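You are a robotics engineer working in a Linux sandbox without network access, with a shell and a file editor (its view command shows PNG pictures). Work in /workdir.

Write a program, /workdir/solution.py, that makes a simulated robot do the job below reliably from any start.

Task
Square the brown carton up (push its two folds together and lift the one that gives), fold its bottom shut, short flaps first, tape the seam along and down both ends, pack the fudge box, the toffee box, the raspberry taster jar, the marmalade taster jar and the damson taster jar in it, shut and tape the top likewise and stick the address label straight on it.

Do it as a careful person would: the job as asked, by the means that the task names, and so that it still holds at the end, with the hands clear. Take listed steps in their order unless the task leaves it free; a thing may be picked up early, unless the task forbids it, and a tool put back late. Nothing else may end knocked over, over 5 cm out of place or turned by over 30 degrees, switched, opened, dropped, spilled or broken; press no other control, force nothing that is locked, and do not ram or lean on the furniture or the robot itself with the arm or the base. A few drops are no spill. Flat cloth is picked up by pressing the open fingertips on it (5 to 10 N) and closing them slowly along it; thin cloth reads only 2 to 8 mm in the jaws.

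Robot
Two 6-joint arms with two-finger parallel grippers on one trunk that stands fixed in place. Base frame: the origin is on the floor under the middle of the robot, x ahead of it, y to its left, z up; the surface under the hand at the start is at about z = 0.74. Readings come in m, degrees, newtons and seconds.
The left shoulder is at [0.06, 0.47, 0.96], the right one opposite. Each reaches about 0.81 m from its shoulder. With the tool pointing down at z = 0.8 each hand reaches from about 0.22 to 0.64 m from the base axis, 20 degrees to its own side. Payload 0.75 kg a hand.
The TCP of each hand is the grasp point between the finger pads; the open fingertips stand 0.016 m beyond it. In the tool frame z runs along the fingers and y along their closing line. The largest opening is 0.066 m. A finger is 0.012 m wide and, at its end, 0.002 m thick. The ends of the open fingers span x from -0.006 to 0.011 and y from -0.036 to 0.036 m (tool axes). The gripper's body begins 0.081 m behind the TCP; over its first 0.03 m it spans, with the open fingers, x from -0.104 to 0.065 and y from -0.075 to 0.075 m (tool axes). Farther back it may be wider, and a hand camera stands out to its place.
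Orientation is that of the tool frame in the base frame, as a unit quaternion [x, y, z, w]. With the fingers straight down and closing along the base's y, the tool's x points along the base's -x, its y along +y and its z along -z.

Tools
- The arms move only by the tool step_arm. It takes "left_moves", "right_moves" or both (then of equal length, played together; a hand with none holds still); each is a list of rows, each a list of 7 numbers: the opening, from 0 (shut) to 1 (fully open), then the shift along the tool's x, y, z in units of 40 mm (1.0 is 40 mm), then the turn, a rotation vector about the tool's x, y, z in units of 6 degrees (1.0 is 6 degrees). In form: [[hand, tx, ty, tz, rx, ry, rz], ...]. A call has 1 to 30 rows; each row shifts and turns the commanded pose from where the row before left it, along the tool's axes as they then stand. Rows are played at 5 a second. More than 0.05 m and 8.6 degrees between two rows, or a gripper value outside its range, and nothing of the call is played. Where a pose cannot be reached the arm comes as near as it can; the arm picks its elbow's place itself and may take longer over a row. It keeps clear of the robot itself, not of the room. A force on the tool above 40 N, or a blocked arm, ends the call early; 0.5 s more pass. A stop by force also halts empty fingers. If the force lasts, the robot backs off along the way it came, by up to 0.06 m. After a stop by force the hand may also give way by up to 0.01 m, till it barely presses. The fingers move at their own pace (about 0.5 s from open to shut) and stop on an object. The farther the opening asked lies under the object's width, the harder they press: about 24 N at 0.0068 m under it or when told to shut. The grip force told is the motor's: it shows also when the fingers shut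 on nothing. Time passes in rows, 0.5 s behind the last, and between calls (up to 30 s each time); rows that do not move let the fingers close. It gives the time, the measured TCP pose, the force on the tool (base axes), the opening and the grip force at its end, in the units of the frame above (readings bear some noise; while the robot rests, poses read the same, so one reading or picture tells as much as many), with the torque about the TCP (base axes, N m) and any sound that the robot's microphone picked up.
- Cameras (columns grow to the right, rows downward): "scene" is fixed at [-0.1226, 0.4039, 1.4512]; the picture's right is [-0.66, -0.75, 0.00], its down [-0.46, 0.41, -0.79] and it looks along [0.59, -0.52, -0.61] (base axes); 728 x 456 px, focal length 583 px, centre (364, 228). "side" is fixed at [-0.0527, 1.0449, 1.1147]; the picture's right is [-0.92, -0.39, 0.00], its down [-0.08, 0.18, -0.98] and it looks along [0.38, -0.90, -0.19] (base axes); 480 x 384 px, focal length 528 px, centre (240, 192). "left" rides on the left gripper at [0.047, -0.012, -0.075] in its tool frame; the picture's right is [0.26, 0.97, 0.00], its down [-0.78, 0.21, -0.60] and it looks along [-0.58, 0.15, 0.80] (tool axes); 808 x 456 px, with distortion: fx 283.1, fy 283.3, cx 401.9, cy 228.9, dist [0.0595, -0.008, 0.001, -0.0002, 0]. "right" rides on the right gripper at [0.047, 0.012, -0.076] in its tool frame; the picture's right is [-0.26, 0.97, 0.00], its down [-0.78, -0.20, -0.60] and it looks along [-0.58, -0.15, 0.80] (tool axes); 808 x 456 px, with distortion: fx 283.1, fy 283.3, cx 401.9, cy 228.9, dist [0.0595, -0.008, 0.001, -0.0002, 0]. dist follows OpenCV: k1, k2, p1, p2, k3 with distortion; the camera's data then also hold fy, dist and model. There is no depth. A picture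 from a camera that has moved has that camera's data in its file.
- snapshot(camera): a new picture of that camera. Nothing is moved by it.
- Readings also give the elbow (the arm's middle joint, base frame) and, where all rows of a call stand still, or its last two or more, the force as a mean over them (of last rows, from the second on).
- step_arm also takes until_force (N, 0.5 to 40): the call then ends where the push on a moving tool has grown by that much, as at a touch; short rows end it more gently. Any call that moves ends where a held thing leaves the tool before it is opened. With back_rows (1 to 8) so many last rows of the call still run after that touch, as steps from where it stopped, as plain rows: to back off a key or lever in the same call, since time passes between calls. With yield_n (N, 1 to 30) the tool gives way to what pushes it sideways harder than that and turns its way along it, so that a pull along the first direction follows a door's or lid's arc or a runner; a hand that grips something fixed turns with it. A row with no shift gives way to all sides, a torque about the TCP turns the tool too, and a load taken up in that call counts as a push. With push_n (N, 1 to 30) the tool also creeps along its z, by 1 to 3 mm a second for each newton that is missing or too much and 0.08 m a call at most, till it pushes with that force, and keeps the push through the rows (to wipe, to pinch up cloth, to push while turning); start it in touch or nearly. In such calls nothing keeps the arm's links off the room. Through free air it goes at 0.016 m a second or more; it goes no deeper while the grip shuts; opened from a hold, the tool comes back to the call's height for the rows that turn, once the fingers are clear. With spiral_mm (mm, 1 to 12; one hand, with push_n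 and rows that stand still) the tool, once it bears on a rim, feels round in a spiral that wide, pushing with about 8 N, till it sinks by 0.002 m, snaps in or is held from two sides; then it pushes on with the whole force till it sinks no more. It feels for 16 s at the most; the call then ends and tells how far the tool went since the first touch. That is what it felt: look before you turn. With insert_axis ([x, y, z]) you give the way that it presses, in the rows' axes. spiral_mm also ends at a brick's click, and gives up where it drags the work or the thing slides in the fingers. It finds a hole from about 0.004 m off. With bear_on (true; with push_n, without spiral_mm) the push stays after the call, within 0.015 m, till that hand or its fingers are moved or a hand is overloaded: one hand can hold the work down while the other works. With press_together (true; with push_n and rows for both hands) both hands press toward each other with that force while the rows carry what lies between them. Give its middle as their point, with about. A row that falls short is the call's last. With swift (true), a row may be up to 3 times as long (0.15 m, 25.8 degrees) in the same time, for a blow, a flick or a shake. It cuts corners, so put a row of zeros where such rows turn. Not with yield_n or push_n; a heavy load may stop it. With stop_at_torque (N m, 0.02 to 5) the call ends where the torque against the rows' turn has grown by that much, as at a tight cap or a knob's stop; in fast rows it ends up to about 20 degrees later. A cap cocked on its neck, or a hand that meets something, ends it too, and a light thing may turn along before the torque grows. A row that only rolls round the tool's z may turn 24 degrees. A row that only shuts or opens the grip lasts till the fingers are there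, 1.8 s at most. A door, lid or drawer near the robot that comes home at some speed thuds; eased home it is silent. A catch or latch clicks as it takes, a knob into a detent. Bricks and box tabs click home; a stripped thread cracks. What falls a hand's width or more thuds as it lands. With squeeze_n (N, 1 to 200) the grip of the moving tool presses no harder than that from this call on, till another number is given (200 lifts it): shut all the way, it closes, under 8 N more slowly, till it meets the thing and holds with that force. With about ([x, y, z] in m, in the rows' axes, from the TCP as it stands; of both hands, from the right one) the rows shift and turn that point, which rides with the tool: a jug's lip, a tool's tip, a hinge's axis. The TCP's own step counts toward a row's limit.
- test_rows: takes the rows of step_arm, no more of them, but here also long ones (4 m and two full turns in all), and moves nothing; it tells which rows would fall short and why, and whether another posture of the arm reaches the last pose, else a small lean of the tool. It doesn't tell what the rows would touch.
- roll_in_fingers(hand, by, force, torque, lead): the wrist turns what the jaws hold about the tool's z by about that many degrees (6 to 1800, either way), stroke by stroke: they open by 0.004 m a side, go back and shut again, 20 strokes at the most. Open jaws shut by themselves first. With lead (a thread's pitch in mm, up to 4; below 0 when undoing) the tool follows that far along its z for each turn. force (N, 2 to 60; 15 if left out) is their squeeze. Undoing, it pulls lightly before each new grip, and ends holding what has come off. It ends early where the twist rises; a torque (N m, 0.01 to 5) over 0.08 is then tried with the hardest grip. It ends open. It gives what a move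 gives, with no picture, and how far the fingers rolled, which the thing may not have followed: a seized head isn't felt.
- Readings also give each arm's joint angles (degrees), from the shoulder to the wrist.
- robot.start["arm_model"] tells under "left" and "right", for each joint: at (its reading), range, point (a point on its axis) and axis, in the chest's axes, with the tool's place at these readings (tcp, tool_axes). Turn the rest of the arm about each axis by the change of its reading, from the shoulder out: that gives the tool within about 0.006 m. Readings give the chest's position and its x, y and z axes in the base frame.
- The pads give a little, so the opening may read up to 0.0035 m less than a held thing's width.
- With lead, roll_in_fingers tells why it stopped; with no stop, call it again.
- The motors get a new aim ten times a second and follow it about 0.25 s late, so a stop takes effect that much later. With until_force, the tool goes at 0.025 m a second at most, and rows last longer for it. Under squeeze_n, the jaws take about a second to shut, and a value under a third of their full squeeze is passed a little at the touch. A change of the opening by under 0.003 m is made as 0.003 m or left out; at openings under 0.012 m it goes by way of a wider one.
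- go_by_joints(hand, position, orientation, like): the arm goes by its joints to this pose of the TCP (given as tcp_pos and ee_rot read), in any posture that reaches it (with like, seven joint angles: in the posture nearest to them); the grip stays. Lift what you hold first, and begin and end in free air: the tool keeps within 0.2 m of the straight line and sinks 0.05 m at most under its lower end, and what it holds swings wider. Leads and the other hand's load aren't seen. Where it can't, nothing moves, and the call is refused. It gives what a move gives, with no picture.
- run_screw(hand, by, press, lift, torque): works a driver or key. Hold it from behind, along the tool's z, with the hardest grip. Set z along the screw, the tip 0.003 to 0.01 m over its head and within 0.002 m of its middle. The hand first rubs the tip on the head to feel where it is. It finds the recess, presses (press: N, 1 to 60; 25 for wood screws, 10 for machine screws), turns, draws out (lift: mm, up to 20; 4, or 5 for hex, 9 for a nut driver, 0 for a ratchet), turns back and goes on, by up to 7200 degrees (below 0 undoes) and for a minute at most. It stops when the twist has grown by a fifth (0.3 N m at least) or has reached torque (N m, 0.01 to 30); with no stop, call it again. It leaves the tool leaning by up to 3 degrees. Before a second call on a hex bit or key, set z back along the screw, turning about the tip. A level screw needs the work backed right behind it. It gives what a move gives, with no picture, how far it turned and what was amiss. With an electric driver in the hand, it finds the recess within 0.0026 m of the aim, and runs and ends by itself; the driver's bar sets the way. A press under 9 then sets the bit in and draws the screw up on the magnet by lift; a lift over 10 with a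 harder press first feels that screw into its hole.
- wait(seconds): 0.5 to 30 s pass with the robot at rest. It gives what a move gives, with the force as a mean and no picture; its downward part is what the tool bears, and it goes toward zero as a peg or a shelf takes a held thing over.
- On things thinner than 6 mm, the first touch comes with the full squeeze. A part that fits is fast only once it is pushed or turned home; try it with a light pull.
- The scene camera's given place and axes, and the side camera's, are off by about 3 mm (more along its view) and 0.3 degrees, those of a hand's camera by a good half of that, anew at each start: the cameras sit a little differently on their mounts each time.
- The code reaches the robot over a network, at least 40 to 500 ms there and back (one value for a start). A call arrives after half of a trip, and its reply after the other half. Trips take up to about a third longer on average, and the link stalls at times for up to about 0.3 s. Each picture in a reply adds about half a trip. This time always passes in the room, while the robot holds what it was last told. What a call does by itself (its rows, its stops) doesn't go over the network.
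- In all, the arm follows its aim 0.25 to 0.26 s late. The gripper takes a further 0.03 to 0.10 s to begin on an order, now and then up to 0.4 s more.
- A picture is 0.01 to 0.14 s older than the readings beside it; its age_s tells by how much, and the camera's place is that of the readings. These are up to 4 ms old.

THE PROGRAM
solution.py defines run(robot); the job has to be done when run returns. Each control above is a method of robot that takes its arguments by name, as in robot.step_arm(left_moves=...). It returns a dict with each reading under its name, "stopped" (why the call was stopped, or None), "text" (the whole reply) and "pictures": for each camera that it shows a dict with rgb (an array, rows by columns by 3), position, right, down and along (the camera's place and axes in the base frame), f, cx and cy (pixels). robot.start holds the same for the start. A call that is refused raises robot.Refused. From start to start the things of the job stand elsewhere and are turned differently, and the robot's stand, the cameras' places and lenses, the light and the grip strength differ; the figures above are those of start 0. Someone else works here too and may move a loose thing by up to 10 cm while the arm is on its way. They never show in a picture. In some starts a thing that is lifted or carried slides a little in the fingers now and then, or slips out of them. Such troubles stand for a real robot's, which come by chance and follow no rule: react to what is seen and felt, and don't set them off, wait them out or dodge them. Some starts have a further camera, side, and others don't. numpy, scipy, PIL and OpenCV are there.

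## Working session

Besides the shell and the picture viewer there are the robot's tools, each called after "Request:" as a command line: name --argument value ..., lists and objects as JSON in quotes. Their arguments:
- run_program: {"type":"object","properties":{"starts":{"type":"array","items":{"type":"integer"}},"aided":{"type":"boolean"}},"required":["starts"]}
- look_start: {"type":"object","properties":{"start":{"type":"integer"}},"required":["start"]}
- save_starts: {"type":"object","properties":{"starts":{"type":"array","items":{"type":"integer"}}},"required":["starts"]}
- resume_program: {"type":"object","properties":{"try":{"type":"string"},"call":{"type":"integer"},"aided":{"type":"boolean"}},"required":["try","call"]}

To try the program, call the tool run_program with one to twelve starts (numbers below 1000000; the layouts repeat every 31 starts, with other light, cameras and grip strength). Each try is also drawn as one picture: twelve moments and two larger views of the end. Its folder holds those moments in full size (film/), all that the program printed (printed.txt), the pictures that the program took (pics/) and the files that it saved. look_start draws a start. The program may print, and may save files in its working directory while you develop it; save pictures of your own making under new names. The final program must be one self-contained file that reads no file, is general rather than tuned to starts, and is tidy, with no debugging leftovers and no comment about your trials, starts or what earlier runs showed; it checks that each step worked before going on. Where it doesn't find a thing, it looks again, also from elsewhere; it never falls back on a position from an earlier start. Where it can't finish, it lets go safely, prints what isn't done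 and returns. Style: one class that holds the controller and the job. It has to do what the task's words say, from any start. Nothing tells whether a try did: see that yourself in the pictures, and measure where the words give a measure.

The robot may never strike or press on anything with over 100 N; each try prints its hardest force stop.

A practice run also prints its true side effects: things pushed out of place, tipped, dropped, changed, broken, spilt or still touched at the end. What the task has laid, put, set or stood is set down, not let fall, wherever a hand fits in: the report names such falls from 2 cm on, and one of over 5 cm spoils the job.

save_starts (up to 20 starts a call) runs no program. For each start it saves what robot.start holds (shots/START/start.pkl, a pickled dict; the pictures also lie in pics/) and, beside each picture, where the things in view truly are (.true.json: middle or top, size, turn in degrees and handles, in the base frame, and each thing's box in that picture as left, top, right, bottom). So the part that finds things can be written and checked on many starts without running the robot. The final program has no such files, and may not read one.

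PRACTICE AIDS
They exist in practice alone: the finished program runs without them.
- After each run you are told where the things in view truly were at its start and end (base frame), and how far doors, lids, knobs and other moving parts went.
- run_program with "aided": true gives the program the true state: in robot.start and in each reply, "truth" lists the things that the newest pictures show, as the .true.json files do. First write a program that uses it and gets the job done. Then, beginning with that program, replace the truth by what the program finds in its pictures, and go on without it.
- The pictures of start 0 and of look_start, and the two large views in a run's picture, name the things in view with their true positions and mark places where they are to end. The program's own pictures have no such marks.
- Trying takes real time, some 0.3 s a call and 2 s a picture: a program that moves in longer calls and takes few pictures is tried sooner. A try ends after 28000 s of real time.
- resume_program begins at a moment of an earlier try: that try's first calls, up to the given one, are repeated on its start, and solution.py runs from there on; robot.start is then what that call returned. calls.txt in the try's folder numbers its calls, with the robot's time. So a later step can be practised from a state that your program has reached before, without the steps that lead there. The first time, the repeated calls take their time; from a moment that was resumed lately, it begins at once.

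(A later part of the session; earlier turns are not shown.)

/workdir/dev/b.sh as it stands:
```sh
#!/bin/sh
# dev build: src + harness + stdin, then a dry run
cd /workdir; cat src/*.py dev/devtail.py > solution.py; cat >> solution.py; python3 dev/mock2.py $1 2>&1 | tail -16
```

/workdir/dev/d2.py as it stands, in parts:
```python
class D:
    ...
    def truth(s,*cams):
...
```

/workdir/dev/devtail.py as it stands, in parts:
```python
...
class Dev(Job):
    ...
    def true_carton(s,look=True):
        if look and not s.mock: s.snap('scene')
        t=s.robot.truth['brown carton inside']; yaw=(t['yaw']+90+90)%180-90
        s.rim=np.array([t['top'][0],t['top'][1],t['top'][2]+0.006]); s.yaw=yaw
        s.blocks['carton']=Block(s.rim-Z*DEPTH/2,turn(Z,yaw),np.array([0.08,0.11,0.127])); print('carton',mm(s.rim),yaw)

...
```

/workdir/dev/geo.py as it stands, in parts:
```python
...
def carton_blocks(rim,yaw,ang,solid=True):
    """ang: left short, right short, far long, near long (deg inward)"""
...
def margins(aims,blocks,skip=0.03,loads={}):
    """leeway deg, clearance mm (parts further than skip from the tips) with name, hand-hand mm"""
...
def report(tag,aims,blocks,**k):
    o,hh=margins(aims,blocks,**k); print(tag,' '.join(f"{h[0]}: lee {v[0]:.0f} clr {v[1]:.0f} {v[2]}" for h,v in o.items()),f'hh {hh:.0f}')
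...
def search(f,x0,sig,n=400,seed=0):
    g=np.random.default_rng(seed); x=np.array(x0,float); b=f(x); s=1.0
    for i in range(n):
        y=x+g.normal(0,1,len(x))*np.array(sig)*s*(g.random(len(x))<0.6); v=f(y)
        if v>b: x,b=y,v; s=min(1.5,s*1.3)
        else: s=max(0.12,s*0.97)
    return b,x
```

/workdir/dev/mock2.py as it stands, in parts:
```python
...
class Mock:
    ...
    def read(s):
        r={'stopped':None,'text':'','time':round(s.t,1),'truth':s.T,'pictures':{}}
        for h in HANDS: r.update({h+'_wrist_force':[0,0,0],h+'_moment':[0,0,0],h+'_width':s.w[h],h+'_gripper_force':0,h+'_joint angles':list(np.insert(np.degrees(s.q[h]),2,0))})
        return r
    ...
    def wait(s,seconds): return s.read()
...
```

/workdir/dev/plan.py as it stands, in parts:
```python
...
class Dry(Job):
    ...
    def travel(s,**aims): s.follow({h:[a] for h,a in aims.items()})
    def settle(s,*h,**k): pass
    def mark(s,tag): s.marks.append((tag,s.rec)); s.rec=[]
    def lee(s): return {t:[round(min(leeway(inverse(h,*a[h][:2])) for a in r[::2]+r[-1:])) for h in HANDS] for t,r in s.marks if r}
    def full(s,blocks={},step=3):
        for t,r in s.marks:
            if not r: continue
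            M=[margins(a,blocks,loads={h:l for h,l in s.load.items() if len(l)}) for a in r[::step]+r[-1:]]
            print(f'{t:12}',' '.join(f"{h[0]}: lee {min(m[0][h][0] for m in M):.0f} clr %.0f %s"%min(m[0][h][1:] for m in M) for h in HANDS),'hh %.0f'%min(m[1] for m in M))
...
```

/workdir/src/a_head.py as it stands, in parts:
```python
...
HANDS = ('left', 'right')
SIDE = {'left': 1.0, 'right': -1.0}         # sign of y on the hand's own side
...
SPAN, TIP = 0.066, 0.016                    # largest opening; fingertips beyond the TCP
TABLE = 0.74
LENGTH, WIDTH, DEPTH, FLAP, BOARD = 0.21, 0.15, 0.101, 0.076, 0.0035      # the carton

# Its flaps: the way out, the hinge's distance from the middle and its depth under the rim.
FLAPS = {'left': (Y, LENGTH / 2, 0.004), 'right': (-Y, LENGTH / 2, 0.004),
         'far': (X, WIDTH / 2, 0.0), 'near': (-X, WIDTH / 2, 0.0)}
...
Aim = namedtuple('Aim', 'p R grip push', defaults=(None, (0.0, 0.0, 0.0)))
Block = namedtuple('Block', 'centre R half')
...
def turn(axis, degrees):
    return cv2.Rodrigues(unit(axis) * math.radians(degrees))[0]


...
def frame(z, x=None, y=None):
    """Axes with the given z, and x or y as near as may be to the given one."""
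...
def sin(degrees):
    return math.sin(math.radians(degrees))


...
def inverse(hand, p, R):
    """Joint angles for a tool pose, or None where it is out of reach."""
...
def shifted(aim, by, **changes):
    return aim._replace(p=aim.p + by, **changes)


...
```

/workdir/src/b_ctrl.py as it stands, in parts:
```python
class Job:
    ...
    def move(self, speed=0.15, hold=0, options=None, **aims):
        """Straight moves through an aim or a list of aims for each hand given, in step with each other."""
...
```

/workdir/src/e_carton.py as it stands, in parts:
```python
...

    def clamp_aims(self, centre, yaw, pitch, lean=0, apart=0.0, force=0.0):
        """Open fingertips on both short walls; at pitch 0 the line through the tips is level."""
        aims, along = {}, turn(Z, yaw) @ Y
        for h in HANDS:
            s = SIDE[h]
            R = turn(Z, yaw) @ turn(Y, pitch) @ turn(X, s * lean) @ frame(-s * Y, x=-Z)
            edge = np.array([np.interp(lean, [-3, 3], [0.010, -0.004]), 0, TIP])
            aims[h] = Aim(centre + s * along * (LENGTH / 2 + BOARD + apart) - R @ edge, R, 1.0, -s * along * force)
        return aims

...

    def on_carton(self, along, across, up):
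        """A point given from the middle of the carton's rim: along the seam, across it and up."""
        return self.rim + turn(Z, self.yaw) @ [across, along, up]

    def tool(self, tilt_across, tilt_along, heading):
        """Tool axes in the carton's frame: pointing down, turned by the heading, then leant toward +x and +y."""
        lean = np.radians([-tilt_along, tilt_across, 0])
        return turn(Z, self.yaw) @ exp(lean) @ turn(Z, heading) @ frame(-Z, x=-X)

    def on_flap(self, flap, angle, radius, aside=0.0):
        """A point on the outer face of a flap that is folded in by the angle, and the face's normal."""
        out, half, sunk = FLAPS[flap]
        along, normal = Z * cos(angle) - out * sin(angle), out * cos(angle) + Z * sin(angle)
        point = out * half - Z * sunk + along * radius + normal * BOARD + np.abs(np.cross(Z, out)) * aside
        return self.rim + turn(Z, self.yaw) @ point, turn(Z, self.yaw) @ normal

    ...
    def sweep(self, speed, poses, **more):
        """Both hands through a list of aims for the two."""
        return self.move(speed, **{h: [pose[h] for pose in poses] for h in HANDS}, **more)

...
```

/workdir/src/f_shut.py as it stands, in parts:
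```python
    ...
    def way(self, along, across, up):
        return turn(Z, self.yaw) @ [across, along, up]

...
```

View /workdir/pics/a.png

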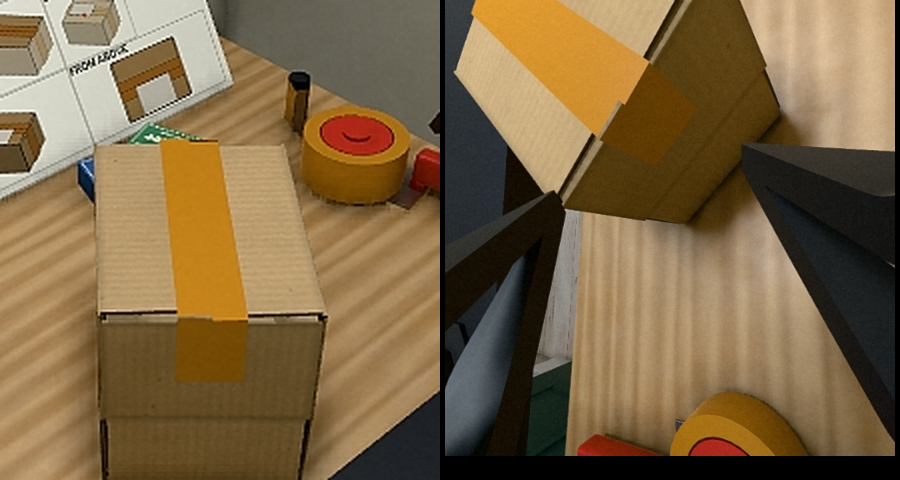

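```bash
cd /workdir; cat dev/geo.py; sed -n '/^def run/,$p' runs/023_start0/solution.py; cat /tmp/y.py
```

```text
"""offline margins: exec src, carton model"""
import glob,numpy as np
from scipy.spatial import cKDTree
exec(''.join(open(f).read() for f in sorted(glob.glob('/workdir/src/*.py'))))
np.set_printoptions(suppress=True,precision=3,linewidth=200)
def fine(opening,pitch=0.009):
    half=opening*SPAN/2
    parts=[shell((-0.038,0.022),(-0.075,0.075),(-0.100,-0.077),pitch),shell((0.022,0.066),(-0.030,0.030),(-0.097,-0.073),pitch),
           shell((-0.104,-0.060),(-0.022,0.022),(-0.135,-0.088),pitch),shell((-0.06,-0.03),(-0.02,0.02),(-0.135,-0.1),pitch),shell((-0.033,0.033),(-0.033,0.033),(-0.225,-0.100),0.014)]
    for z in np.linspace(TIP,-0.076,14):
        low,high,thick=(np.interp(-z,[-TIP,0.02,0.045],v) for v in ([-0.004,-0.018,-0.028],[0.010,0.021,0.028],[0.002,0.020,0.027]))
        toe=(TIP-z)*0.087
        parts.append([[x,s*(half+y),z] for x,y in ((low,toe),(high,toe),((low+high)/2,toe),(low,thick),(high,thick),((low+high)/2,thick)) for s in (1,-1)])
    return np.vstack(parts)
FINE={k:fine(k/4) for k in range(5)}
def carton_blocks(rim,yaw,ang,solid=True):
    """ang: left short, right short, far long, near long (deg inward)"""
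    Q=turn(Z,yaw); B={}
    if solid: B['body']=Block(np.r_[rim[:2],(rim[2]+TABLE)/2],Q,np.array([0.0785,0.1085,(rim[2]-TABLE)/2]))
    for n,o,h,w,a,dz in zip(('ls','rs','far','near'),(Y,-Y,X,-X),(0.105,0.105,0.075,0.075),(0.072,0.072,0.102,0.102),ang,(-0.004,-0.004,0,0)):
        o=Q@o; al=Z*cos(a)-o*sin(a); nr=o*cos(a)+Z*sin(a)
        B[n]=Block(rim+o*h+Z*dz+al*FLAP/2+nr*BOARD/2,frame(al,x=nr),np.array([BOARD/2,w+0.0,FLAP/2]))
        if not solid: B[n+'w']=Block(np.r_[(rim+o*(h+BOARD/2))[:2],(rim[2]+TABLE)/2+dz/2],frame(Z,x=o),np.array([BOARD/2,w+0.003,(rim[2]+dz-TABLE)/2]))
    return B
ROOM={'table':Block(np.array([0.5,0,TABLE-0.5]),np.eye(3),np.array([1,1.5,0.5])),'stand':Block(np.array([-0.22,0,0.33]),np.eye(3),np.array([0.4,0.6,0.5]))}
def cloud(h,a,load=None):
    S=FINE[round((a.grip or 0)*4)]
    if load is not None: S=np.vstack([S,load])
    P=a.p+S@a.R.T; q=inverse(h,a.p,a.R); r=np.zeros(len(P)); d=TIP-S[:,2]
    if load is not None: d[-len(load):]=1
    if q is not None:
        J=linkage(h,q)[2]; t=np.linspace(0,1,12)[:,None]; A=np.vstack([J[2]+(J[3]-J[2])*t,J[2]+(J[1]-J[2])*t]); P=np.vstack([P,A]); r=np.r_[r,np.full(24,0.033)]; d=np.r_[d,np.ones(24)]
    return P,r,d,q
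def margins(aims,blocks,skip=0.03,loads={}):
    """leeway deg, clearance mm (parts further than skip from the tips) with name, hand-hand mm"""
    C={h:cloud(h,a,loads.get(h)) for h,a in aims.items()}; out={}
    for h,(P,r,d,q) in C.items():
        m=d>skip; g={n:(gap(P[m],b)-r[m]).min() for n,b in {**blocks,**ROOM}.items()}; n=min(g,key=g.get)
        out[h]=(leeway(q),g[n]*1000,n)
    hh=99
    if len(C)==2:
        (P,r,_,_),(P2,r2,_,_)=C.values(); dd,ii=cKDTree(P2).query(P,distance_upper_bound=0.1); ok=np.isfinite(dd)
        if ok.any(): hh=min(99,(dd[ok]-r[ok]-r2[ii[ok]]).min()*1000)
    return out,hh
def report(tag,aims,blocks,**k):
    o,hh=margins(aims,blocks,**k); print(tag,' '.join(f"{h[0]}: lee {v[0]:.0f} clr {v[1]:.0f} {v[2]}" for h,v in o.items()),f'hh {hh:.0f}')
def job(rim,yaw):
    j=Job.__new__(Job); j.rim=np.array(rim,float); j.yaw=yaw; return j
def search(f,x0,sig,n=400,seed=0):
    g=np.random.default_rng(seed); x=np.array(x0,float); b=f(x); s=1.0
    for i in range(n):
        y=x+g.normal(0,1,len(x))*np.array(sig)*s*(g.random(len(x))<0.6); v=f(y)
        if v>b: x,b=y,v; s=min(1.5,s*1.3)
        else: s=max(0.12,s*0.97)
    return b,x
def run(robot):
    j=Dev(robot,ck='022_start0/bent'); hinge=-0.104
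    robot=j.robot; robot.wait(seconds=12)
    j.bend(hinge,132,90,lambda t:np.interp(t,[90,132],[2,6]))
    a,b=j.fold_aims(hinge,74,0); j.move(0.05,left=shifted(a,Y*0.02+Z*0.004),right=shifted(b,-Y*0.02)); T=j.show('free','scene'); j.save('tube')
    c=np.array(T['brown carton']['centre']); th=T['brown carton left wall']['now']; c=np.array([c[0],c[1]-0.075*cos(th),0.824])
    if j.mock: c=np.array([0.37,0,0.824])
    j.blocks['carton']=Block(c,np.eye(3),np.array([0.127,0.115,0.08]))
    j.move(left=shifted(j.aim['left'],Y*0.04+Z*0.03),right=shifted(j.aim['right'],-Y*0.04))
    j.travel(**j.clamp_aims(c+Z*0.02,90,0,0.035)); j.move(0.05,**j.clamp_aims(c,90,0,0.03)); j.move(0.05,**j.clamp_aims(c,90,0,0.0)); j.show('touch','scene'); j.move(hold=1,**j.clamp_aims(c,90,0,0,10)); j.show('clamp','scene')
    up=np.array([0.37,0,0.92]); A=[j.clamp_aims(up,p,0,0,10) for p in (90,120,150,180)]
    j.move(0.08,**A[0]); j.show('up','scene')
    j.move(0.1,**{h:[a[h] for a in A[1:]] for h in HANDS}); j.show('turned','scene')
    c=np.array([0.37,0,TABLE+FLAP+DEPTH/2]); j.move(0.05,hold=1,**j.clamp_aims(c,180,0,0,10)); j.show('down','scene')
    j.move(**j.clamp_aims(c,180,0,0,0)); j.move(0.05,**j.clamp_aims(c,180,0,0.04,0)); T=j.show('free','scene','side'); j.save('stood')
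    j.blocks['carton']=Block(c,np.eye(3),np.array([0.08,0.11,0.127]))
    j.travel(**{h:fa(h,-25) for h in HANDS})
    for a0,a1 in ((-25,45),(45,90),(90,105)):
        j.move(0.05,**{h:[fa(h,a) for a in np.linspace(a0,a1,5)[1:]] for h in HANDS}); j.show(a1,'scene')
    j.save('short')
    j.move(0.05,**{h:[fa(h,a) for a in (90,70,50,30,10)] for h in HANDS}); j.show('rel','scene','side')
def carry(j,h,n,a,b):
    A=j.finger_aim(h,np.array([*a,0.752]),grip=1.0); B=j.finger_aim(h,np.array([*b,0.752]),grip=None)
    j.travel(**{h:shifted(A,Z*0.06)}); j.snap(h); a=j.robot.truth[n+' taster jar']['centre'][:2]; A=j.finger_aim(h,np.array([*a,0.752]),grip=1.0); j.move(**{h:shifted(A,Z*0.06)}); j.move(0.08,**{h:A}); j.grip(h,0.4)
    j.move(**{h:shifted(A,Z*0.07,grip=None)}); j.move(**{h:shifted(B,Z*0.07)}); j.move(0.06,hold=1,**{h:B}); j.grip(h,1); j.move(**{h:shifted(B,Z*0.07)})
def run(robot):
    j=Dev(robot,0); j.work=np.array([0.37,0.0,TABLE])
    carry(j,'left','damson',(0.345,0.172),(0.30,0.44)); carry(j,'left','raspberry',(0.332,0.106),(0.37,0.44)); carry(j,'left','marmalade',(0.483,0.091),(0.44,0.44))
    j.slide_flat(np.array([0.42,-0.14,TABLE]),0,np.array([0.37,-0.07,TABLE]))
    c=j.show('slid','scene')['brown carton']['centre']; j.save('flat')
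    hinge=c[1]-0.105
    if j.mock: hinge=-0.1
    a,b=j.fold_aims(hinge,2,0); a,b=shifted(a,Y*0.012-Z*0.001),shifted(b,-Y*0.012)
    j.travel(left=shifted(a,Z*0.04),right=shifted(b,Z*0.04)); j.move(0.05,left=a,right=b); j.show('down')
    j.move(0.03,left=shifted(a,-Y*0.014),right=shifted(b,Y*0.014)); j.show('touch')
    a,b=j.fold_aims(hinge,2,17); j.move(left=a,right=b,hold=1); j.show('push','scene')
    F=lambda t:np.interp(t,[2,15,50,90],[17,15,10,7])
    for s,e in ((2,12),(12,84),(84,132)):
        j.bend(hinge,s,e,F); j.show(e,'scene')
    j.save('bent')
    j.bend(hinge,132,90,lambda t:np.interp(t,[90,132],[2,6])); j.show('back','scene')
    a,b=j.fold_aims(hinge,80,0); j.move(0.05,left=shifted(a,Y*0.02+Z*0.004),right=shifted(b,-Y*0.02)); j.show('free','scene'); j.save('tube')
    c=np.array([0.377,-0.001,0.818]); j.blocks['carton']=Block(c,np.eye(3),np.array([0.127,0.115,0.08]))
    j.move(left=shifted(j.aim['left'],Y*0.04+Z*0.03),right=shifted(j.aim['right'],-Y*0.04))
    j.travel(**j.clamp_aims(c,0,25,0.035)); j.move(0.05,**j.clamp_aims(c,0,25,0.0)); j.move(hold=1,**j.clamp_aims(c,0,25,0,8)); j.show('clamp','scene')
    up=np.array([0.37,0,0.915]); A=[j.clamp_aims(up,0,0,0,8)]+[j.clamp_aims(up,p,0,0,8) for p in (30,60,90)]
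    j.move(0.08,**A[0]); j.show('up','scene')
    j.move(0.1,**{h:[a[h] for a in A[1:]] for h in HANDS}); j.show('turned','scene')
    c=np.array([0.37,0,TABLE+FLAP+DEPTH/2]); j.move(0.05,hold=1,**j.clamp_aims(c,90,0,0,8)); j.show('down','scene')
    j.move(**j.clamp_aims(c,90,0,0,0)); j.move(0.05,**j.clamp_aims(c,90,0,0.04,0)); T=j.show('free','scene','side'); j.save('stood')
    j.blocks['carton']=Block(c,np.eye(3),np.array([0.08,0.11,0.127]))
    rim=TABLE+FLAP+DEPTH
    def fa(h,a,r=0.05,lean=None):
        s=SIDE[h]; lean=np.interp(a,[0,90,130],[50,25,0]); R=frame([0,-s*sin(lean),-cos(lean)],x=-X)
        p=np.array([0.37,s*(LENGTH/2-r*sin(a)+0.005*cos(a)),rim-0.004+r*cos(a)+0.005*sin(a)])
        return Aim(p-R@[0.003,0,TIP],R,0.0)
    j.travel(**{h:fa(h,-25) for h in HANDS})
    for a0,a1 in ((-25,45),(45,90),(90,105)):
        j.move(0.05,**{h:[fa(h,a) for a in np.linspace(a0,a1,5)[1:]] for h in HANDS}); j.show(a1,'scene')
    j.save('short')
    j.move(0.05,**{h:[fa(h,a) for a in (90,70,50,30,10)] for h in HANDS}); j.show('rel','scene','side')
```

```bash
cd /workdir; python3 - <<'E'
import re
s=open('src/e_carton.py').read()
a=s.index('    def clamp_aims'); b=s.index('    def on_carton')
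s=s[:a]+'''    def clamp_aims(self, centre, yaw, pitch, leans=(0, 0), apart=0.0, force=0.0):
        """Open fingertips on both short walls; at pitch 0 they are level and the hand cameras face down."""
        aims, along = {}, turn(Z, yaw) @ Y
        for h, lean in zip(HANDS, leans):
            s = SIDE[h]
            R = turn(Z, yaw) @ turn(Y, pitch) @ turn(X, s * lean) @ frame(-s * Y, x=-Z)
            tips = centre + s * along * (LENGTH / 2 + BOARD + apart + 0.007 * abs(sin(lean)))
            aims[h] = Aim(tips - R @ [0.003, 0, TIP], R, 1.0, -s * along * force)
        return aims

'''+s[b:]
open('src/e_carton.py','w').write(s)
E
cat > /tmp/t.py <<'E'
exec(open('/workdir/dev/plan.py').read())
j=Dry([0.36,-0.095,0.917],50)
c=np.array([0.36,-0.095,0.866])
B=carton_blocks(j.rim,50,(90,90,90,90))
for pitch,sg in ((180,-1),(0,1)):
  for L in (30,40,50,60,65,70):
    a=j.clamp_aims(c,50,pitch,(sg*L,sg*L),0.015); report(f'p{pitch} L{L}',a,B); print('    ',[None if inverse(h,*a[h][:2]) is None else np.degrees(inverse(h,*a[h][:2])).round() for h in HANDS])
for x in (0.37,):
  for p in range(0,360,45):
    a=j.clamp_aims(np.array([x,0,0.92]),0,p); print(x,p,[np.degrees(inverse(h,*a[h][:2])).round() for h in HANDS])
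E
python3 /tmp/t.py
```

```text
p180 L30 l: lee 27 clr -5 stand r: lee 9 clr 40 body hh 99
     [array([  81.,   25.,  117., -110.,   37.,  -42.]), array([ 18.,  57.,  52.,  49., 106.,  56.])]
p180 L40 l: lee 19 clr 21 stand r: lee 14 clr 35 body hh 99
     [array([ 79.,  22., 112., -86.,  29., -67.]), array([ 19.,  52.,  57.,  42., 100.,  56.])]
p180 L50 l: lee 18 clr 29 body r: lee 19 clr 29 body hh 99
     [array([  77.,   22.,  107.,  -54.,   28., -100.]), array([22., 47., 61., 35., 93., 57.])]
p180 L60 l: lee 26 clr 23 body r: lee 24 clr 23 body hh 99
     [array([  74.,   23.,   99.,  -29.,   36., -125.]), array([25., 42., 65., 27., 87., 60.])]
p180 L65 l: lee 31 clr 20 body r: lee 26 clr 20 body hh 99
     [array([  73.,   25.,   95.,  -21.,   41., -134.]), array([26., 40., 68., 23., 84., 61.])]
p180 L70 l: lee 30 clr 17 body r: lee 28 clr 17 body hh 99
     [array([  72.,   26.,   90.,  -14.,   47., -140.]), array([28., 38., 70., 19., 81., 63.])]
p0 L30 l: lee 26 clr 26 stand r: lee 9 clr 39 body hh 99
     [array([  81.,   24.,  116., -109.,   36.,  136.]), array([  18.,   57.,   53.,   50.,  106., -124.])]
p0 L40 l: lee 19 clr 33 body r: lee 15 clr 33 body hh 99
     [array([ 79.,  22., 112., -84.,  29., 111.]), array([  20.,   51.,   57.,   42.,   99., -124.])]
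p0 L50 l: lee 19 clr 27 body r: lee 20 clr 27 body hh 99
     [array([ 76.,  22., 105., -52.,  29.,  78.]), array([  22.,   46.,   62.,   35.,   93., -123.])]
p0 L60 l: lee 26 clr 21 body r: lee 25 clr 21 body hh 99
     [array([ 74.,  24.,  98., -28.,  36.,  53.]), array([  25.,   41.,   66.,   27.,   87., -120.])]
p0 L65 l: lee 32 clr 17 body r: lee 27 clr 17 body hh 99
     [array([ 73.,  25.,  93., -20.,  42.,  45.]), array([  27.,   39.,   68.,   23.,   83., -118.])]
p0 L70 l: lee 38 clr 14 body r: lee 28 clr 14 body hh 99
     [array([ 71.,  27.,  89., -14.,  48.,  39.]), array([  28.,   38.,   70.,   19.,   80., -116.])]
0.37 0 [array([  25.,   30.,  122.,  113.,   79., -155.]), array([  25.,   30.,  122.,  113.,   79., -155.])]
0.37 45 [array([  25.,   31.,  122.,  112.,   79., -109.]), array([  25.,   31.,  122.,  112.,   79., -109.])]
0.37 90 [array([ 25.,  31., 121., 112.,  79., -65.]), array([ 25.,  31., 121., 112.,  79., -65.])]
0.37 135 [array([ 25.,  31., 121., 113.,  79., -20.]), array([ 25.,  31., 121., 113.,  79., -20.])]
0.37 180 [array([ 25.,  31., 122., 113.,  79.,  25.]), array([ 25.,  31., 122., 113.,  79.,  25.])]
0.37 225 [array([ 25.,  31., 122., 113.,  79.,  69.]), array([ 25.,  31., 122., 113.,  79.,  69.])]
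0.37 270 [array([ 25.,  31., 123., 113.,  79., 115.]), array([ 25.,  31., 123., 113.,  79., 115.])]
0.37 315 [array([ 25.,  30., 122., 113.,  79., 160.]), array([ 25.,  30., 122., 113.,  79., 160.])]
```

```bash
cd /workdir; cat > src/h_turn.py <<'E'

    # ---------------------------------------------------------------- turning over and packing

    def turn_over(self):
        """Clamps the taped carton by its short walls, rolls it in the air and sets it down for packing."""
        wall, yaw, steep = self.rim - Z * DEPTH / 2, self.yaw, (-56, -56)
        aloft, down = np.r_[PACKING, 0.925], np.r_[PACKING, TABLE + BOARD + DEPTH / 2]
        self.travel(**self.clamp_aims(wall + Z * 0.03, yaw, 180, steep, 0.04))
        self.move(0.08, **self.clamp_aims(wall, yaw, 180, steep, 0.012))
        self.settle(*HANDS)
        self.sweep(0.04, [self.clamp_aims(wall, yaw, 180, steep), self.clamp_aims(wall, yaw, 180, steep, force=10)], hold=1)
        self.mark('clamped')
        self.sweep(0.08, [self.clamp_aims(wall + Z * 0.03 + (aloft - wall - Z * 0.03) * t, yaw * (1 - t), 180, steep, force=10)
                          for t in np.linspace(0, 1, 6)])
        self.mark('aloft')
        self.sweep(0.08, [self.clamp_aims(aloft, 0, pitch, (lean, lean), force=10) for pitch, lean in (
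            (180, -40), (180, -20), (180, 0), (135, 0), (90, 0), (45, 0), (0, 0), (0, 25))])
        self.mark('rolled')
        self.move(0.08, **self.clamp_aims(down + Z * 0.02, 0, 0, (25, 25), force=10))
        self.settle(*HANDS)
        self.move(0.03, hold=1, **self.clamp_aims(down, 0, 0, (25, 25), force=10))
        self.mark('down')
        self.sweep(0.05, [self.clamp_aims(down, 0, 0, (25, 25)), self.clamp_aims(down + Z * 0.01, 0, 0, (25, 25), 0.035)])
        self.rim, self.yaw = np.r_[PACKING, TABLE + BOARD + DEPTH], 0.0
        self.mark('upright')
E
python3 - <<'E'
s=open('/workdir/src/a_head.py').read()
s=s.replace("# Its flaps:","PACKING, TAPING, TAPING_YAW = np.array([0.37, 0.0]), np.array([0.365, -0.095]), 49.0    # where it is worked on\n\n# Its flaps:")
open('/workdir/src/a_head.py','w').write(s)
E
cat > /tmp/t.py <<'E'
exec(open('/workdir/dev/plan.py').read())
j=Dry([0.36,-0.095,0.917],50); j.turn_over(); j.full()
E
python3 /tmp/t.py
```

```text
clamped      l: lee 22 clr 58 stand r: lee 21 clr 97 stand hh 99
aloft        l: lee 2 clr 76 stand r: lee 25 clr 97 stand hh 99
rolled       l: lee 16 clr 76 table r: lee 16 clr 76 table hh 99
down         l: lee 16 clr 35 table r: lee 16 clr 35 table hh 99
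upright      l: lee 15 clr 35 table r: lee 15 clr 35 table hh 99
```

```bash
cd /workdir; python3 - <<'E'
s=open('src/h_turn.py').read()
s=s.replace("(-56, -56)","(-64, -56)").replace("np.r_[PACKING, TABLE + BOARD + DEPTH / 2]","np.r_[PACKING, TABLE + 0.055]")
s=s.replace("np.r_[PACKING, TABLE + BOARD + DEPTH], 0.0","np.r_[PACKING, TABLE + 0.002 + DEPTH], 0.0")
s+='''
    def astride(self, angle, inner, force=0.0):
        """A hand astride each long flap; the pad of its inner finger bends it out, or that of the outer one in."""
        aims = {}
        for h, flap, R in (('left', 'far', self.tool(*self.P4)), ('right', 'near', self.tool(*self.P5))):
            out = turn(Z, self.yaw) @ FLAPS[flap][0]
            on_edge = angle > 0 if inner else angle < 0
            point, normal = self.on_flap(flap, angle, FLAP if on_edge else 0.06)
            point = point - normal * BOARD * inner + R[:, 2] * (FLAP - 0.06) * on_edge
            side = np.sign(R[:, 1] @ out) * (-1 if inner else 1)
            aims[h] = Aim(point - R @ [0.003, side * 0.6 * SPAN / 2, TIP], R, 0.6, normal * force * (1 if inner else -1))
        return aims

    P4, P5 = (12, -35, 90), (0, 20, -90)

    def flare(self):
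        """Folds both long flaps out of the hands' way."""
        self.travel(**{h: shifted(a, Z * 0.05) for h, a in self.astride(13, True).items()})
        self.move(0.08, **self.astride(13, True))
        self.settle(*HANDS)
        self.mark('astride')
        self.sweep(0.05, [self.astride(0, True), *[self.astride(a, True, 5) for a in np.linspace(-15, -45, 3)]])
        self.mark('half')
        self.sweep(0.05, [self.astride(a, True, 5) for a in np.linspace(-60, -85, 3)], hold=3)
        self.mark('out')
        self.sweep(0.08, [self.astride(-65, True), self.astride(-35, True)])
        self.move(**{h: shifted(self.aim[h], Z * 0.05) for h in HANDS})
        self.mark('flared')

    def unflare(self):
        self.travel(**{h: shifted(a, Z * 0.05) for h, a in self.astride(-62, False).items()})
        self.move(0.08, **{h: shifted(a, (a.p - self.rim) * [0.08, 0.08, 0]) for h, a in self.astride(-50, False).items()})
        self.mark('outside')
        self.sweep(0.05, [self.astride(-45, False), *[self.astride(a, False, 4) for a in np.linspace(-30, 30, 5)]], hold=2)
        self.mark('in')
        self.sweep(0.08, [self.astride(15, False), self.astride(-12, False)])
        self.move(**{h: shifted(self.aim[h], Z * 0.05) for h in HANDS})
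        self.mark('unflared')
'''
open('src/h_turn.py','w').write(s)
E
cat > /tmp/t.py <<'E'
exec(open('/workdir/dev/plan.py').read())
j=Dry([0.36,-0.095,0.917],50); j.turn_over(); print(j.lee())
for P4,P5 in (((12,-35,90),(0,20,-90)),((12,-35,-90),(0,20,90)),((15,-40,-90),(-5,25,90)),((20,-35,-90),(0,30,90))):
    j=Dry([0.37,0,0.843],0); j.P4,j.P5=P4,P5; j.flare(); j.unflare(); print(P4,P5); j.full(carton_blocks(j.rim,0,(0,0,-45,-45),False).copy() and {k:v for k,v in carton_blocks(j.rim,0,(0,0,-45,-45),False).items() if k not in('far','near')})
E
python3 /tmp/t.py
```

```text
{'clamped': [31, 21], 'aloft': [-2, 25], 'rolled': [21, 21], 'down': [16, 16], 'upright': [15, 15]}
(12, -35, 90) (0, 20, -90)
astride      l: lee -90 clr 26 rs r: lee -90 clr 53 ls hh 25
half         l: lee -90 clr 26 rs r: lee -0 clr 50 ls hh 38
out          l: lee -90 clr 42 rs r: lee 6 clr 45 stand hh 99
flared       l: lee -90 clr 43 rs r: lee 2 clr 50 ls hh 99
outside      l: lee -90 clr 36 rs r: lee 10 clr 38 ls hh 99
in           l: lee -90 clr 15 rs r: lee -90 clr 36 ls hh 3
unflared     l: lee -90 clr 19 rs r: lee -90 clr 49 ls hh 2
(12, -35, -90) (0, 20, 90)
astride      l: lee -90 clr 25 rs r: lee -90 clr 53 ls hh 46
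half         l: lee -90 clr 28 rs r: lee -11 clr 54 ls hh 57
out          l: lee -90 clr 28 rs r: lee 14 clr 36 ls hh 99
flared       l: lee -90 clr 27 rs r: lee -6 clr 39 ls hh 99
outside      l: lee -90 clr 36 rs r: lee 10 clr 41 ls hh 99
in           l: lee -90 clr 25 rs r: lee -90 clr 38 ls hh 3
unflared     l: lee -90 clr 27 rs r: lee -90 clr 52 ls hh 8
(15, -40, -90) (-5, 25, 90)
astride      l: lee -90 clr 18 rs r: lee -90 clr 43 ls hh 65
half         l: lee -90 clr 20 rs r: lee -90 clr 44 ls hh 77
out          l: lee -90 clr 27 rs r: lee 9 clr 31 ls hh 99
flared       l: lee -90 clr 27 rs r: lee -90 clr 33 ls hh 99
outside      l: lee -90 clr 31 rs r: lee 1 clr 43 ls hh 99
in           l: lee -90 clr 17 rs r: lee -90 clr 39 ls hh 8
unflared     l: lee -90 clr 20 rs r: lee -90 clr 43 ls hh 19
(20, -35, -90) (0, 30, 90)
astride      l: lee -90 clr 24 rs r: lee -90 clr 36 ls hh 66
half         l: lee -90 clr 28 rs r: lee -90 clr 37 ls hh 79
out          l: lee -90 clr 38 rs r: lee -90 clr 18 ls hh 99
flared       l: lee -90 clr 37 rs r: lee -90 clr 22 ls hh 99
outside      l: lee -90 clr 44 rs r: lee -90 clr 33 ls hh 99
in           l: lee -90 clr 22 rs r: lee -90 clr 27 ls hh 8
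unflared     l: lee -90 clr 26 rs r: lee -90 clr 36 ls hh 19
```

```bash
cd /workdir; cat > /tmp/t.py <<'E'
exec(open('/workdir/dev/plan.py').read())
import itertools
res=[]
for P4 in itertools.product((-20,-12,-5),(25,32,40),(90,-90)):
    j=Dry([0.37,0,0.843],0); j.P4=P4; j.P5=(0,-20,90); j.flare(); j.unflare(); res.append((min(v[0] for v in j.lee().values()),P4))
print(sorted(res)[::-1][:9]); res=[]
for P5 in itertools.product((-5,0,5),(-10,-20,-30),(90,-90)):
    j=Dry([0.37,0,0.843],0); j.P5=P5; j.flare(); j.unflare(); res.append((min(v[1] for v in j.lee().values()),P5))
print(sorted(res)[::-1][:9])
for P4,P5 in (((-12,35,90),(0,-20,-90)),((-12,35,-90),(0,-20,90))):
    j=Dry([0.37,0,0.843],0); j.P4,j.P5=P4,P5; j.flare(); j.unflare(); print(P4,P5); j.full({k:v for k,v in carton_blocks(j.rim,0,(0,0,-45,-45),False).items() if k not in('far','near')})
j=Dry([0.36,-0.095,0.917],50)
for L in (56,64,70):
  print(L,[np.degrees(inverse('left',*j.clamp_aims(np.array([0.365,-0.095+0.095*t,0.896+0.03*t]),49*(1-t),180,(-L,-56))['left'][:2]))[3:].round() for t in np.linspace(0,1,6)])
E
python3 /tmp/t.py
```

```text
[(20, (-20, 25, 90)), (19, (-20, 25, -90)), (18, (-12, 32, 90)), (18, (-12, 32, -90)), (17, (-12, 40, -90)), (16, (-5, 40, 90)), (16, (-12, 40, 90)), (15, (-5, 40, -90)), (15, (-12, 25, 90))]
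[(34, (5, -20, 90)), (32, (-5, -10, 90)), (30, (0, -10, 90)), (30, (0, -20, 90)), (28, (5, -10, 90)), (26, (-5, -20, 90)), (23, (5, -20, -90)), (22, (5, -30, 90)), (21, (5, -30, -90))]
(-12, 35, 90) (0, -20, -90)
astride      l: lee 29 clr 26 ls r: lee 24 clr 53 rs hh 29
half         l: lee 25 clr 24 ls r: lee 20 clr 54 rs hh 45
out          l: lee 19 clr 8 ls r: lee 19 clr 36 rs hh 99
flared       l: lee 20 clr 9 ls r: lee 19 clr 39 rs hh 99
outside      l: lee 23 clr 18 ls r: lee 20 clr 41 rs hh 91
in           l: lee 20 clr 10 ls r: lee 23 clr 38 rs hh 2
unflared     l: lee 22 clr 19 ls r: lee 25 clr 52 rs hh 2
(-12, 35, -90) (0, -20, 90)
astride      l: lee 30 clr 26 ls r: lee 40 clr 53 rs hh 5
half         l: lee 24 clr 18 ls r: lee 37 clr 50 rs hh 10
out          l: lee 18 clr 25 ls r: lee 30 clr 45 stand hh 99
flared       l: lee 20 clr 18 ls r: lee 31 clr 50 rs hh 87
outside      l: lee 23 clr 11 ls r: lee 36 clr 38 rs hh 78
in           l: lee 21 clr 7 ls r: lee 36 clr 36 rs hh 1
unflared     l: lee 22 clr 11 ls r: lee 37 clr 49 rs hh 1
56 [array([ -31.,   35., -127.]), array([ -20.,   27., -149.]), array([  1.,  24., 178.]), array([ 23.,  28., 144.]), array([ 34.,  37., 120.]), array([ 38.,  47., 105.])]
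64 [array([ -18.,   45., -139.]), array([ -10.,   39., -158.]), array([  1.,  37., 178.]), array([ 12.,  39., 155.]), array([ 21.,  44., 134.]), array([ 25.,  52., 117.])]
70 [array([ -12.,   52., -145.]), array([  -7.,   48., -162.]), array([  0.,  46., 179.]), array([  8.,  47., 159.]), array([ 14.,  51., 140.]), array([ 18.,  56., 124.])]
```

```bash
cd /workdir; python3 - <<'E'
s=open('src/h_turn.py').read()
s=s.replace("(-64, -56)","(58, 56)").replace("yaw, 180, steep","yaw, 0, steep").replace("(1 - t), 180, steep","(1 - t), 0, steep")
s=s.replace("(180, -40), (180, -20), (180, 0), (135, 0), (90, 0), (45, 0), (0, 0), (0, 25))","(0, 40), (0, 20), (10, 0), (45, 0), (90, 0), (135, 0), (180, 0), (180, -35))").replace("0, 0, (25, 25)","0, 180, (-35, -35)")
open('src/h_turn.py','w').write(s)
E
cat > /tmp/t.py <<'E'
exec(open('/workdir/dev/plan.py').read())
j=Dry([0.36,-0.095,0.917],50); j.turn_over(); j.full()
j=Dry([0.37,0,0.843],0); B={k:v for k,v in carton_blocks(j.rim,0,(0,0,-45,-45),False).items() if k not in('far','near')}
def f(x,v=0):
    j.P4,j.P5=x[:3],x[3:]; s=99
    for a,i in ((13,1),(-45,1),(-85,1),(-55,0),(30,0)):
        o,hh=margins(j.astride(a,i),B); s=min(s,hh,*[min(2*(m[0]-5),m[1]) for m in o.values()])
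        if v: print(a,i,{h:(round(m[0]),round(m[1]),m[2]) for h,m in o.items()},round(hh))
    return s
for x0 in ((-12,35,90,0,-30,-90),(-12,35,90,0,-30,90),(-12,35,-90,0,-30,90)):
    b,x=search(f,x0,(5,5,0,5,5,0),80); print(round(b),x.round()); f(x,1)
E
python3 /tmp/t.py
```

```text
clamped      l: lee 25 clr 62 stand r: lee 22 clr 97 stand hh 99
aloft        l: lee 19 clr 79 stand r: lee 25 clr 97 stand hh 99
rolled       l: lee 26 clr 77 table r: lee 26 clr 77 table hh 99
down         l: lee 33 clr 27 table r: lee 33 clr 27 table hh 99
upright      l: lee 33 clr 27 table r: lee 33 clr 27 table hh 99
4 [-17.  37.  90.  -2. -35. -90.]
13 1 {'left': (20, 21, 'ls'), 'right': (24, 27, 'rs')} 35
-45 1 {'left': (24, 18, 'ls'), 'right': (15, 31, 'rs')} 99
-85 1 {'left': (22, 7, 'ls'), 'right': (8, 14, 'rs')} 99
-55 0 {'left': (20, 4, 'ls'), 'right': (15, 28, 'rs')} 94
30 0 {'left': (11, 9, 'ls'), 'right': (27, 27, 'rs')} 4
4 [-18.  39.  90.   0. -35.  90.]
13 1 {'left': (17, 18, 'ls'), 'right': (27, 28, 'rs')} 24
-45 1 {'left': (21, 14, 'ls'), 'right': (18, 36, 'rs')} 99
-85 1 {'left': (20, 5, 'ls'), 'right': (11, 29, 'rs')} 99
-55 0 {'left': (18, 4, 'ls'), 'right': (18, 18, 'rs')} 84
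30 0 {'left': (9, 7, 'ls'), 'right': (30, 18, 'rs')} 4
5 [  1.  41. -90.   1. -41.  90.]
13 1 {'left': (28, 18, 'ls'), 'right': (23, 19, 'rs')} 39
-45 1 {'left': (17, 36, 'ls'), 'right': (15, 34, 'rs')} 99
-85 1 {'left': (11, 18, 'ls'), 'right': (9, 18, 'rs')} 99
-55 0 {'left': (19, 18, 'ls'), 'right': (15, 16, 'rs')} 97
30 0 {'left': (33, 7, 'ls'), 'right': (28, 7, 'rs')} 5
```

```bash
cd /workdir; sed -i 's/P4, P5 = (12, -35, 90), (0, 20, -90)/P4, P5 = (-5, 36, -90), (0, -33, 90)/' src/h_turn.py; cat > /tmp/x.py <<'E'
def run(robot):
    j=Dev(robot,ck='047_start0/gun_back'); j.keep=('upright','flared'); j.look={'astride':(),'aloft':(),'down':()}; j.true_carton(False); j.rim[2]=0.917; j.turn_over(); print(j.robot.truth['brown carton inside'])
    j.blocks['carton']=Block(j.rim-Z*0.013,np.eye(3),np.array([0.08,0.11,0.09])); j.flare(); j.robot.wait(seconds=20); j.mark('later')
E
cat /tmp/x.py | dev/b.sh 0
```

```text
mock ok 71 s
MOCK: limit right call 19 [ 15. -11. 105.  92.   8.  59.]
```

Request:
resume_program --try "047_start0" --call 231 --aided true

```text
start 0: the program ran to its end; ended at 501 s after 29 calls; force stops 8, the hardest at 53 N; side effects: none; picture: runs/048_start0/film.png
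truly, at the start (base frame, m): brown carton middle [0.42, -0.065, 0.742], turned -90.0 degrees; fudge box middle [0.609, -0.219, 0.754], turned -16.0 degrees; brown carton inside top [0.375, -0.065, 0.818], turned -90.0 degrees; toffee box middle [0.613, -0.3, 0.757], turned 19.0 degrees; raspberry taster jar middle [0.332, 0.106, 0.761], turned 81.0 degrees; marmalade taster jar middle [0.483, 0.091, 0.761], turned -70.0 degrees; damson taster jar middle [0.345, 0.172, 0.761], turned -23.0 degrees; address label middle [0.63, 0.07, 0.815], turned -90.0 degrees; brown carton back bottom flap middle [0.331, -0.215, 0.751], turned to 0.0 degrees (shut 90.0, open 0.0); brown carton back wall middle [0.42, -0.215, 0.751], turned to 178.0 degrees (shut 90.0, open 0.0); brown carton left bottom flap middle [0.335, -0.035, 0.748], turned to 0.0 degrees (shut 90.0, open 0.0); brown carton back top flap middle [0.509, -0.215, 0.751], turned to 0.0 degrees (shut 90.0, open 0.0); brown carton front bottom flap middle [0.331, -0.065, 0.742], turned to 0.0 degrees (shut 90.0, open 0.0); brown carton left wall middle [0.42, -0.035, 0.748], turned to 2.0 degrees (shut 90.0, open 0.0); brown carton front top flap middle [0.509, -0.065, 0.742], turned to 0.0 degrees (shut 90.0, open 0.0); brown carton left top flap middle [0.505, -0.035, 0.748], turned to 0.0 degrees (shut 90.0, open 0.0)
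truly, at the end (base frame, m): brown carton middle [0.299, -0.01, 0.866], turned -52.0 degrees; fudge box middle [0.611, -0.217, 0.754], turned -18.0 degrees; brown carton inside top [0.359, 0.037, 0.911], turned -52.0 degrees; toffee box middle [0.614, -0.302, 0.757], turned 17.0 degrees; raspberry taster jar middle [0.366, 0.44, 0.761], turned 137.0 degrees; marmalade taster jar middle [0.438, 0.443, 0.761], turned -34.0 degrees; damson taster jar middle [0.298, 0.44, 0.761], turned 16.0 degrees; address label middle [0.63, 0.07, 0.815], turned -90.0 degrees; brown carton front bottom flap middle [0.329, 0.013, 0.916], turned to 90.3 degrees (shut 90.0, open 0.0); brown carton right bottom flap middle [0.405, -0.019, 0.913], turned to 90.0 degrees (shut 90.0, open 0.0); brown carton left bottom flap middle [0.318, 0.088, 0.913], turned to 90.0 degrees (shut 90.0, open 0.0); brown carton right wall middle [0.427, -0.05, 0.866], turned to 87.6 degrees (shut 90.0, open 0.0); brown carton back bottom flap middle [0.393, 0.056, 0.916], turned to 90.3 degrees (shut 90.0, open 0.0); brown carton left wall middle [0.296, 0.119, 0.866], turned to 87.6 degrees (shut 90.0, open 0.0); brown carton back wall middle [0.424, 0.08, 0.866], turned to 92.4 degrees (shut 90.0, open 0.0); brown carton front top flap middle [0.303, -0.007, 0.778], turned to 7.8 degrees (shut 90.0, open 0.0)
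truly, parts that move: brown carton back bottom flap turns from 90 (shut) to 0 (open) degrees: 0 at the start, 0 to 90.3 on the way, 90.3 at the end; brown carton back wall turns from 90 (shut) to 0 (open) degrees: 178 at the start, 92.3 to 178 on the way, 92.4 at the end; brown carton left bottom flap turns from 90 (shut) to 0 (open) degrees: 0 at the start, 0 to 91.2 on the way, 90 at the end; brown carton back top flap turns from 90 (shut) to 0 (open) degrees: 0 at the start, -7.6 to 3.1 on the way, -7.6 at the end; brown carton front bottom flap turns from 90 (shut) to 0 (open) degrees: 0 at the start, 0 to 90.4 on the way, 90.3 at the end; brown carton left wall turns from 90 (shut) to 0 (open) degrees: 2 at the start, 2 to 87.7 on the way, 87.6 at the end; brown carton front top flap turns from 90 (shut) to 0 (open) degrees: 0 at the start, 0 to 13.4 on the way, 7.8 at the end; brown carton left top flap turns from 90 (shut) to 0 (open) degrees: 0 at the start, 0 to 0.1 on the way, 0.1 at the end
90,935] b[12,22,-8] F[-7,6,-1] r[356,-92,938] b[14,-19,-11] F[10,8,-2]
   ! 238 435.0 stopped in row 15 (left hand): the arm was blocked (hand on something outside); the commanded pose is now the measured one
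rolled l[374,100,967] b[0,0,0] F[2,-1,0] r[358,-99,932] b[0,0,0] F[3,2,-2] | bb=90 fb=90 lb=90 w=87.7 rb=90 w=87.7 c[357,8,866] y-53 t90
   ! 240 437.7 stopped in row 9 (left hand): the force on the tool passed its limit at 53 N (the readings are from after the stop); the commanded pose is now the measured one
   ! 241 441.7 stopped in row 17 (left hand): the force on the tool passed its limit at 50 N (the readings are from after the stop); the commanded pose is now the measured one
down l[433,123,964] b[0,0,0] F[2,0,4] r[362,-100,855] b[0,0,0] F[3,3,1]
   ! 242 444.4 stopped in row 11 (left hand): the force on the tool passed its limit at 40 N (the readings are from after the stop); the commanded pose is now the measured one
upright l[438,123,931] b[0,0,0] F[7,-2,1] r[369,-109,821] b[0,0,0] F[5,2,-1] | bb=90 ft=6.8 lb=90 w=87.7 rb=90 rt=1.3 w=87.7 c[304,-7,866] y-50 t90
CK upright call 243 t 444.4
{'name': 'brown carton inside', 'top': [0.363, 0.043, 0.911], 'size': [0.198, 0.138], 'yaw': -50.0}
astride l[447,-15,924] b[2,4,-17] F[2,4,37] w41.1 r[296,13,922] b[-4,-1,-16] F[-2,-13,30] w39.6
   ! 252 473.6 stopped in row 4 (left hand): the force on the tool passed its limit at 41 N (the readings are from after the stop); the commanded pose is now the measured one
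half l[442,-26,925] b[0,0,0] F[12,-11,4] w39.2 r[285,5,922] b[0,0,0] F[-4,-8,-1] w39.6 | bb=90 fb=90 ft=13 lb=90 w=87.7 rb=90 w=87.7 c[300,-10,865] y-53 t90
   ! 254 476.4 stopped in row 10 (left hand): the force on the tool passed its limit at 40 N (the readings are from after the stop); the commanded pose is now the measured one
out l[463,-43,925] b[0,0,0] F[14,-13,4] w38.9 r[281,3,921] b[0,0,0] F[-3,-5,0] w40.0 | bb=90 fb=90 ft=13 lb=90 w=87.6 rb=90 w=87.6 c[298,-13,865] y-53 t90
   ! 256 478.8 stopped in row 7 (right hand): the force on the tool passed its limit at 44 N (the readings are from after the stop); the commanded pose is now the measured one
flared l[477,-41,966] b[2,-3,5] F[1,-2,-5] w38.5 r[282,7,966] b[0,-2,5] F[2,2,-7] w39.6 | bb=90 fb=90 ft=7.8 lb=90 w=87.6 rb=90 w=87.6 c[299,-10,866] y-52 t90
CK flared call 258 t 479.9
later l[477,-41,966] b[2,-3,5] F[1,-2,-5] w38.5 r[282,7,966] b[0,-2,5] F[2,2,-7] w39.6 | bb=90 fb=90 ft=7.8 lb=90 w=87.6 rb=90 w=87.6 c[299,-10,866] y-52 t90
```

```bash
cd /workdir; head -5 runs/048_start0/printed.txt | cut -c1-300; sed -n 231,242p runs/048_start0/calls.txt | cut -c1-200
```

```text
carton [361,-91,917] 50.0
   ! 234 424.6 stopped in row 3 (left hand): the force on the tool passed its limit at 40 N (the readings are from after the stop); the commanded pose is now the measured one
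   ! 235 426.9 stopped in row 8 (left hand): the force on the tool passed its limit at 40 N (the readings are from after the stop); the commanded pose is now the measured one
clamped l[255,-37,924] b[0,0,0] F[0,2,1] r[441,-174,863] b[0,0,0] F[10,6,-2] | bb=90 fb=90 lb=91 w=87.7 rb=91 rt=1.3 w=87.7 c[285,-71,863] y-37 t88
aloft l[358,90,935] b[12,22,-8] F[-7,6,-1] r[356,-92,938] b[14,-19,-11] F[10,8,-2]
231 412.4 s snapshot
232 419.7 s step_arm
233 423.4 s step_arm
234 424.6 s step_arm
235 426.9 s step_arm
236 427.1 s snapshot
237 431.4 s step_arm
238 435.0 s step_arm
239 435.2 s snapshot
240 437.7 s step_arm
241 441.7 s step_arm
242 444.4 s step_arm
```

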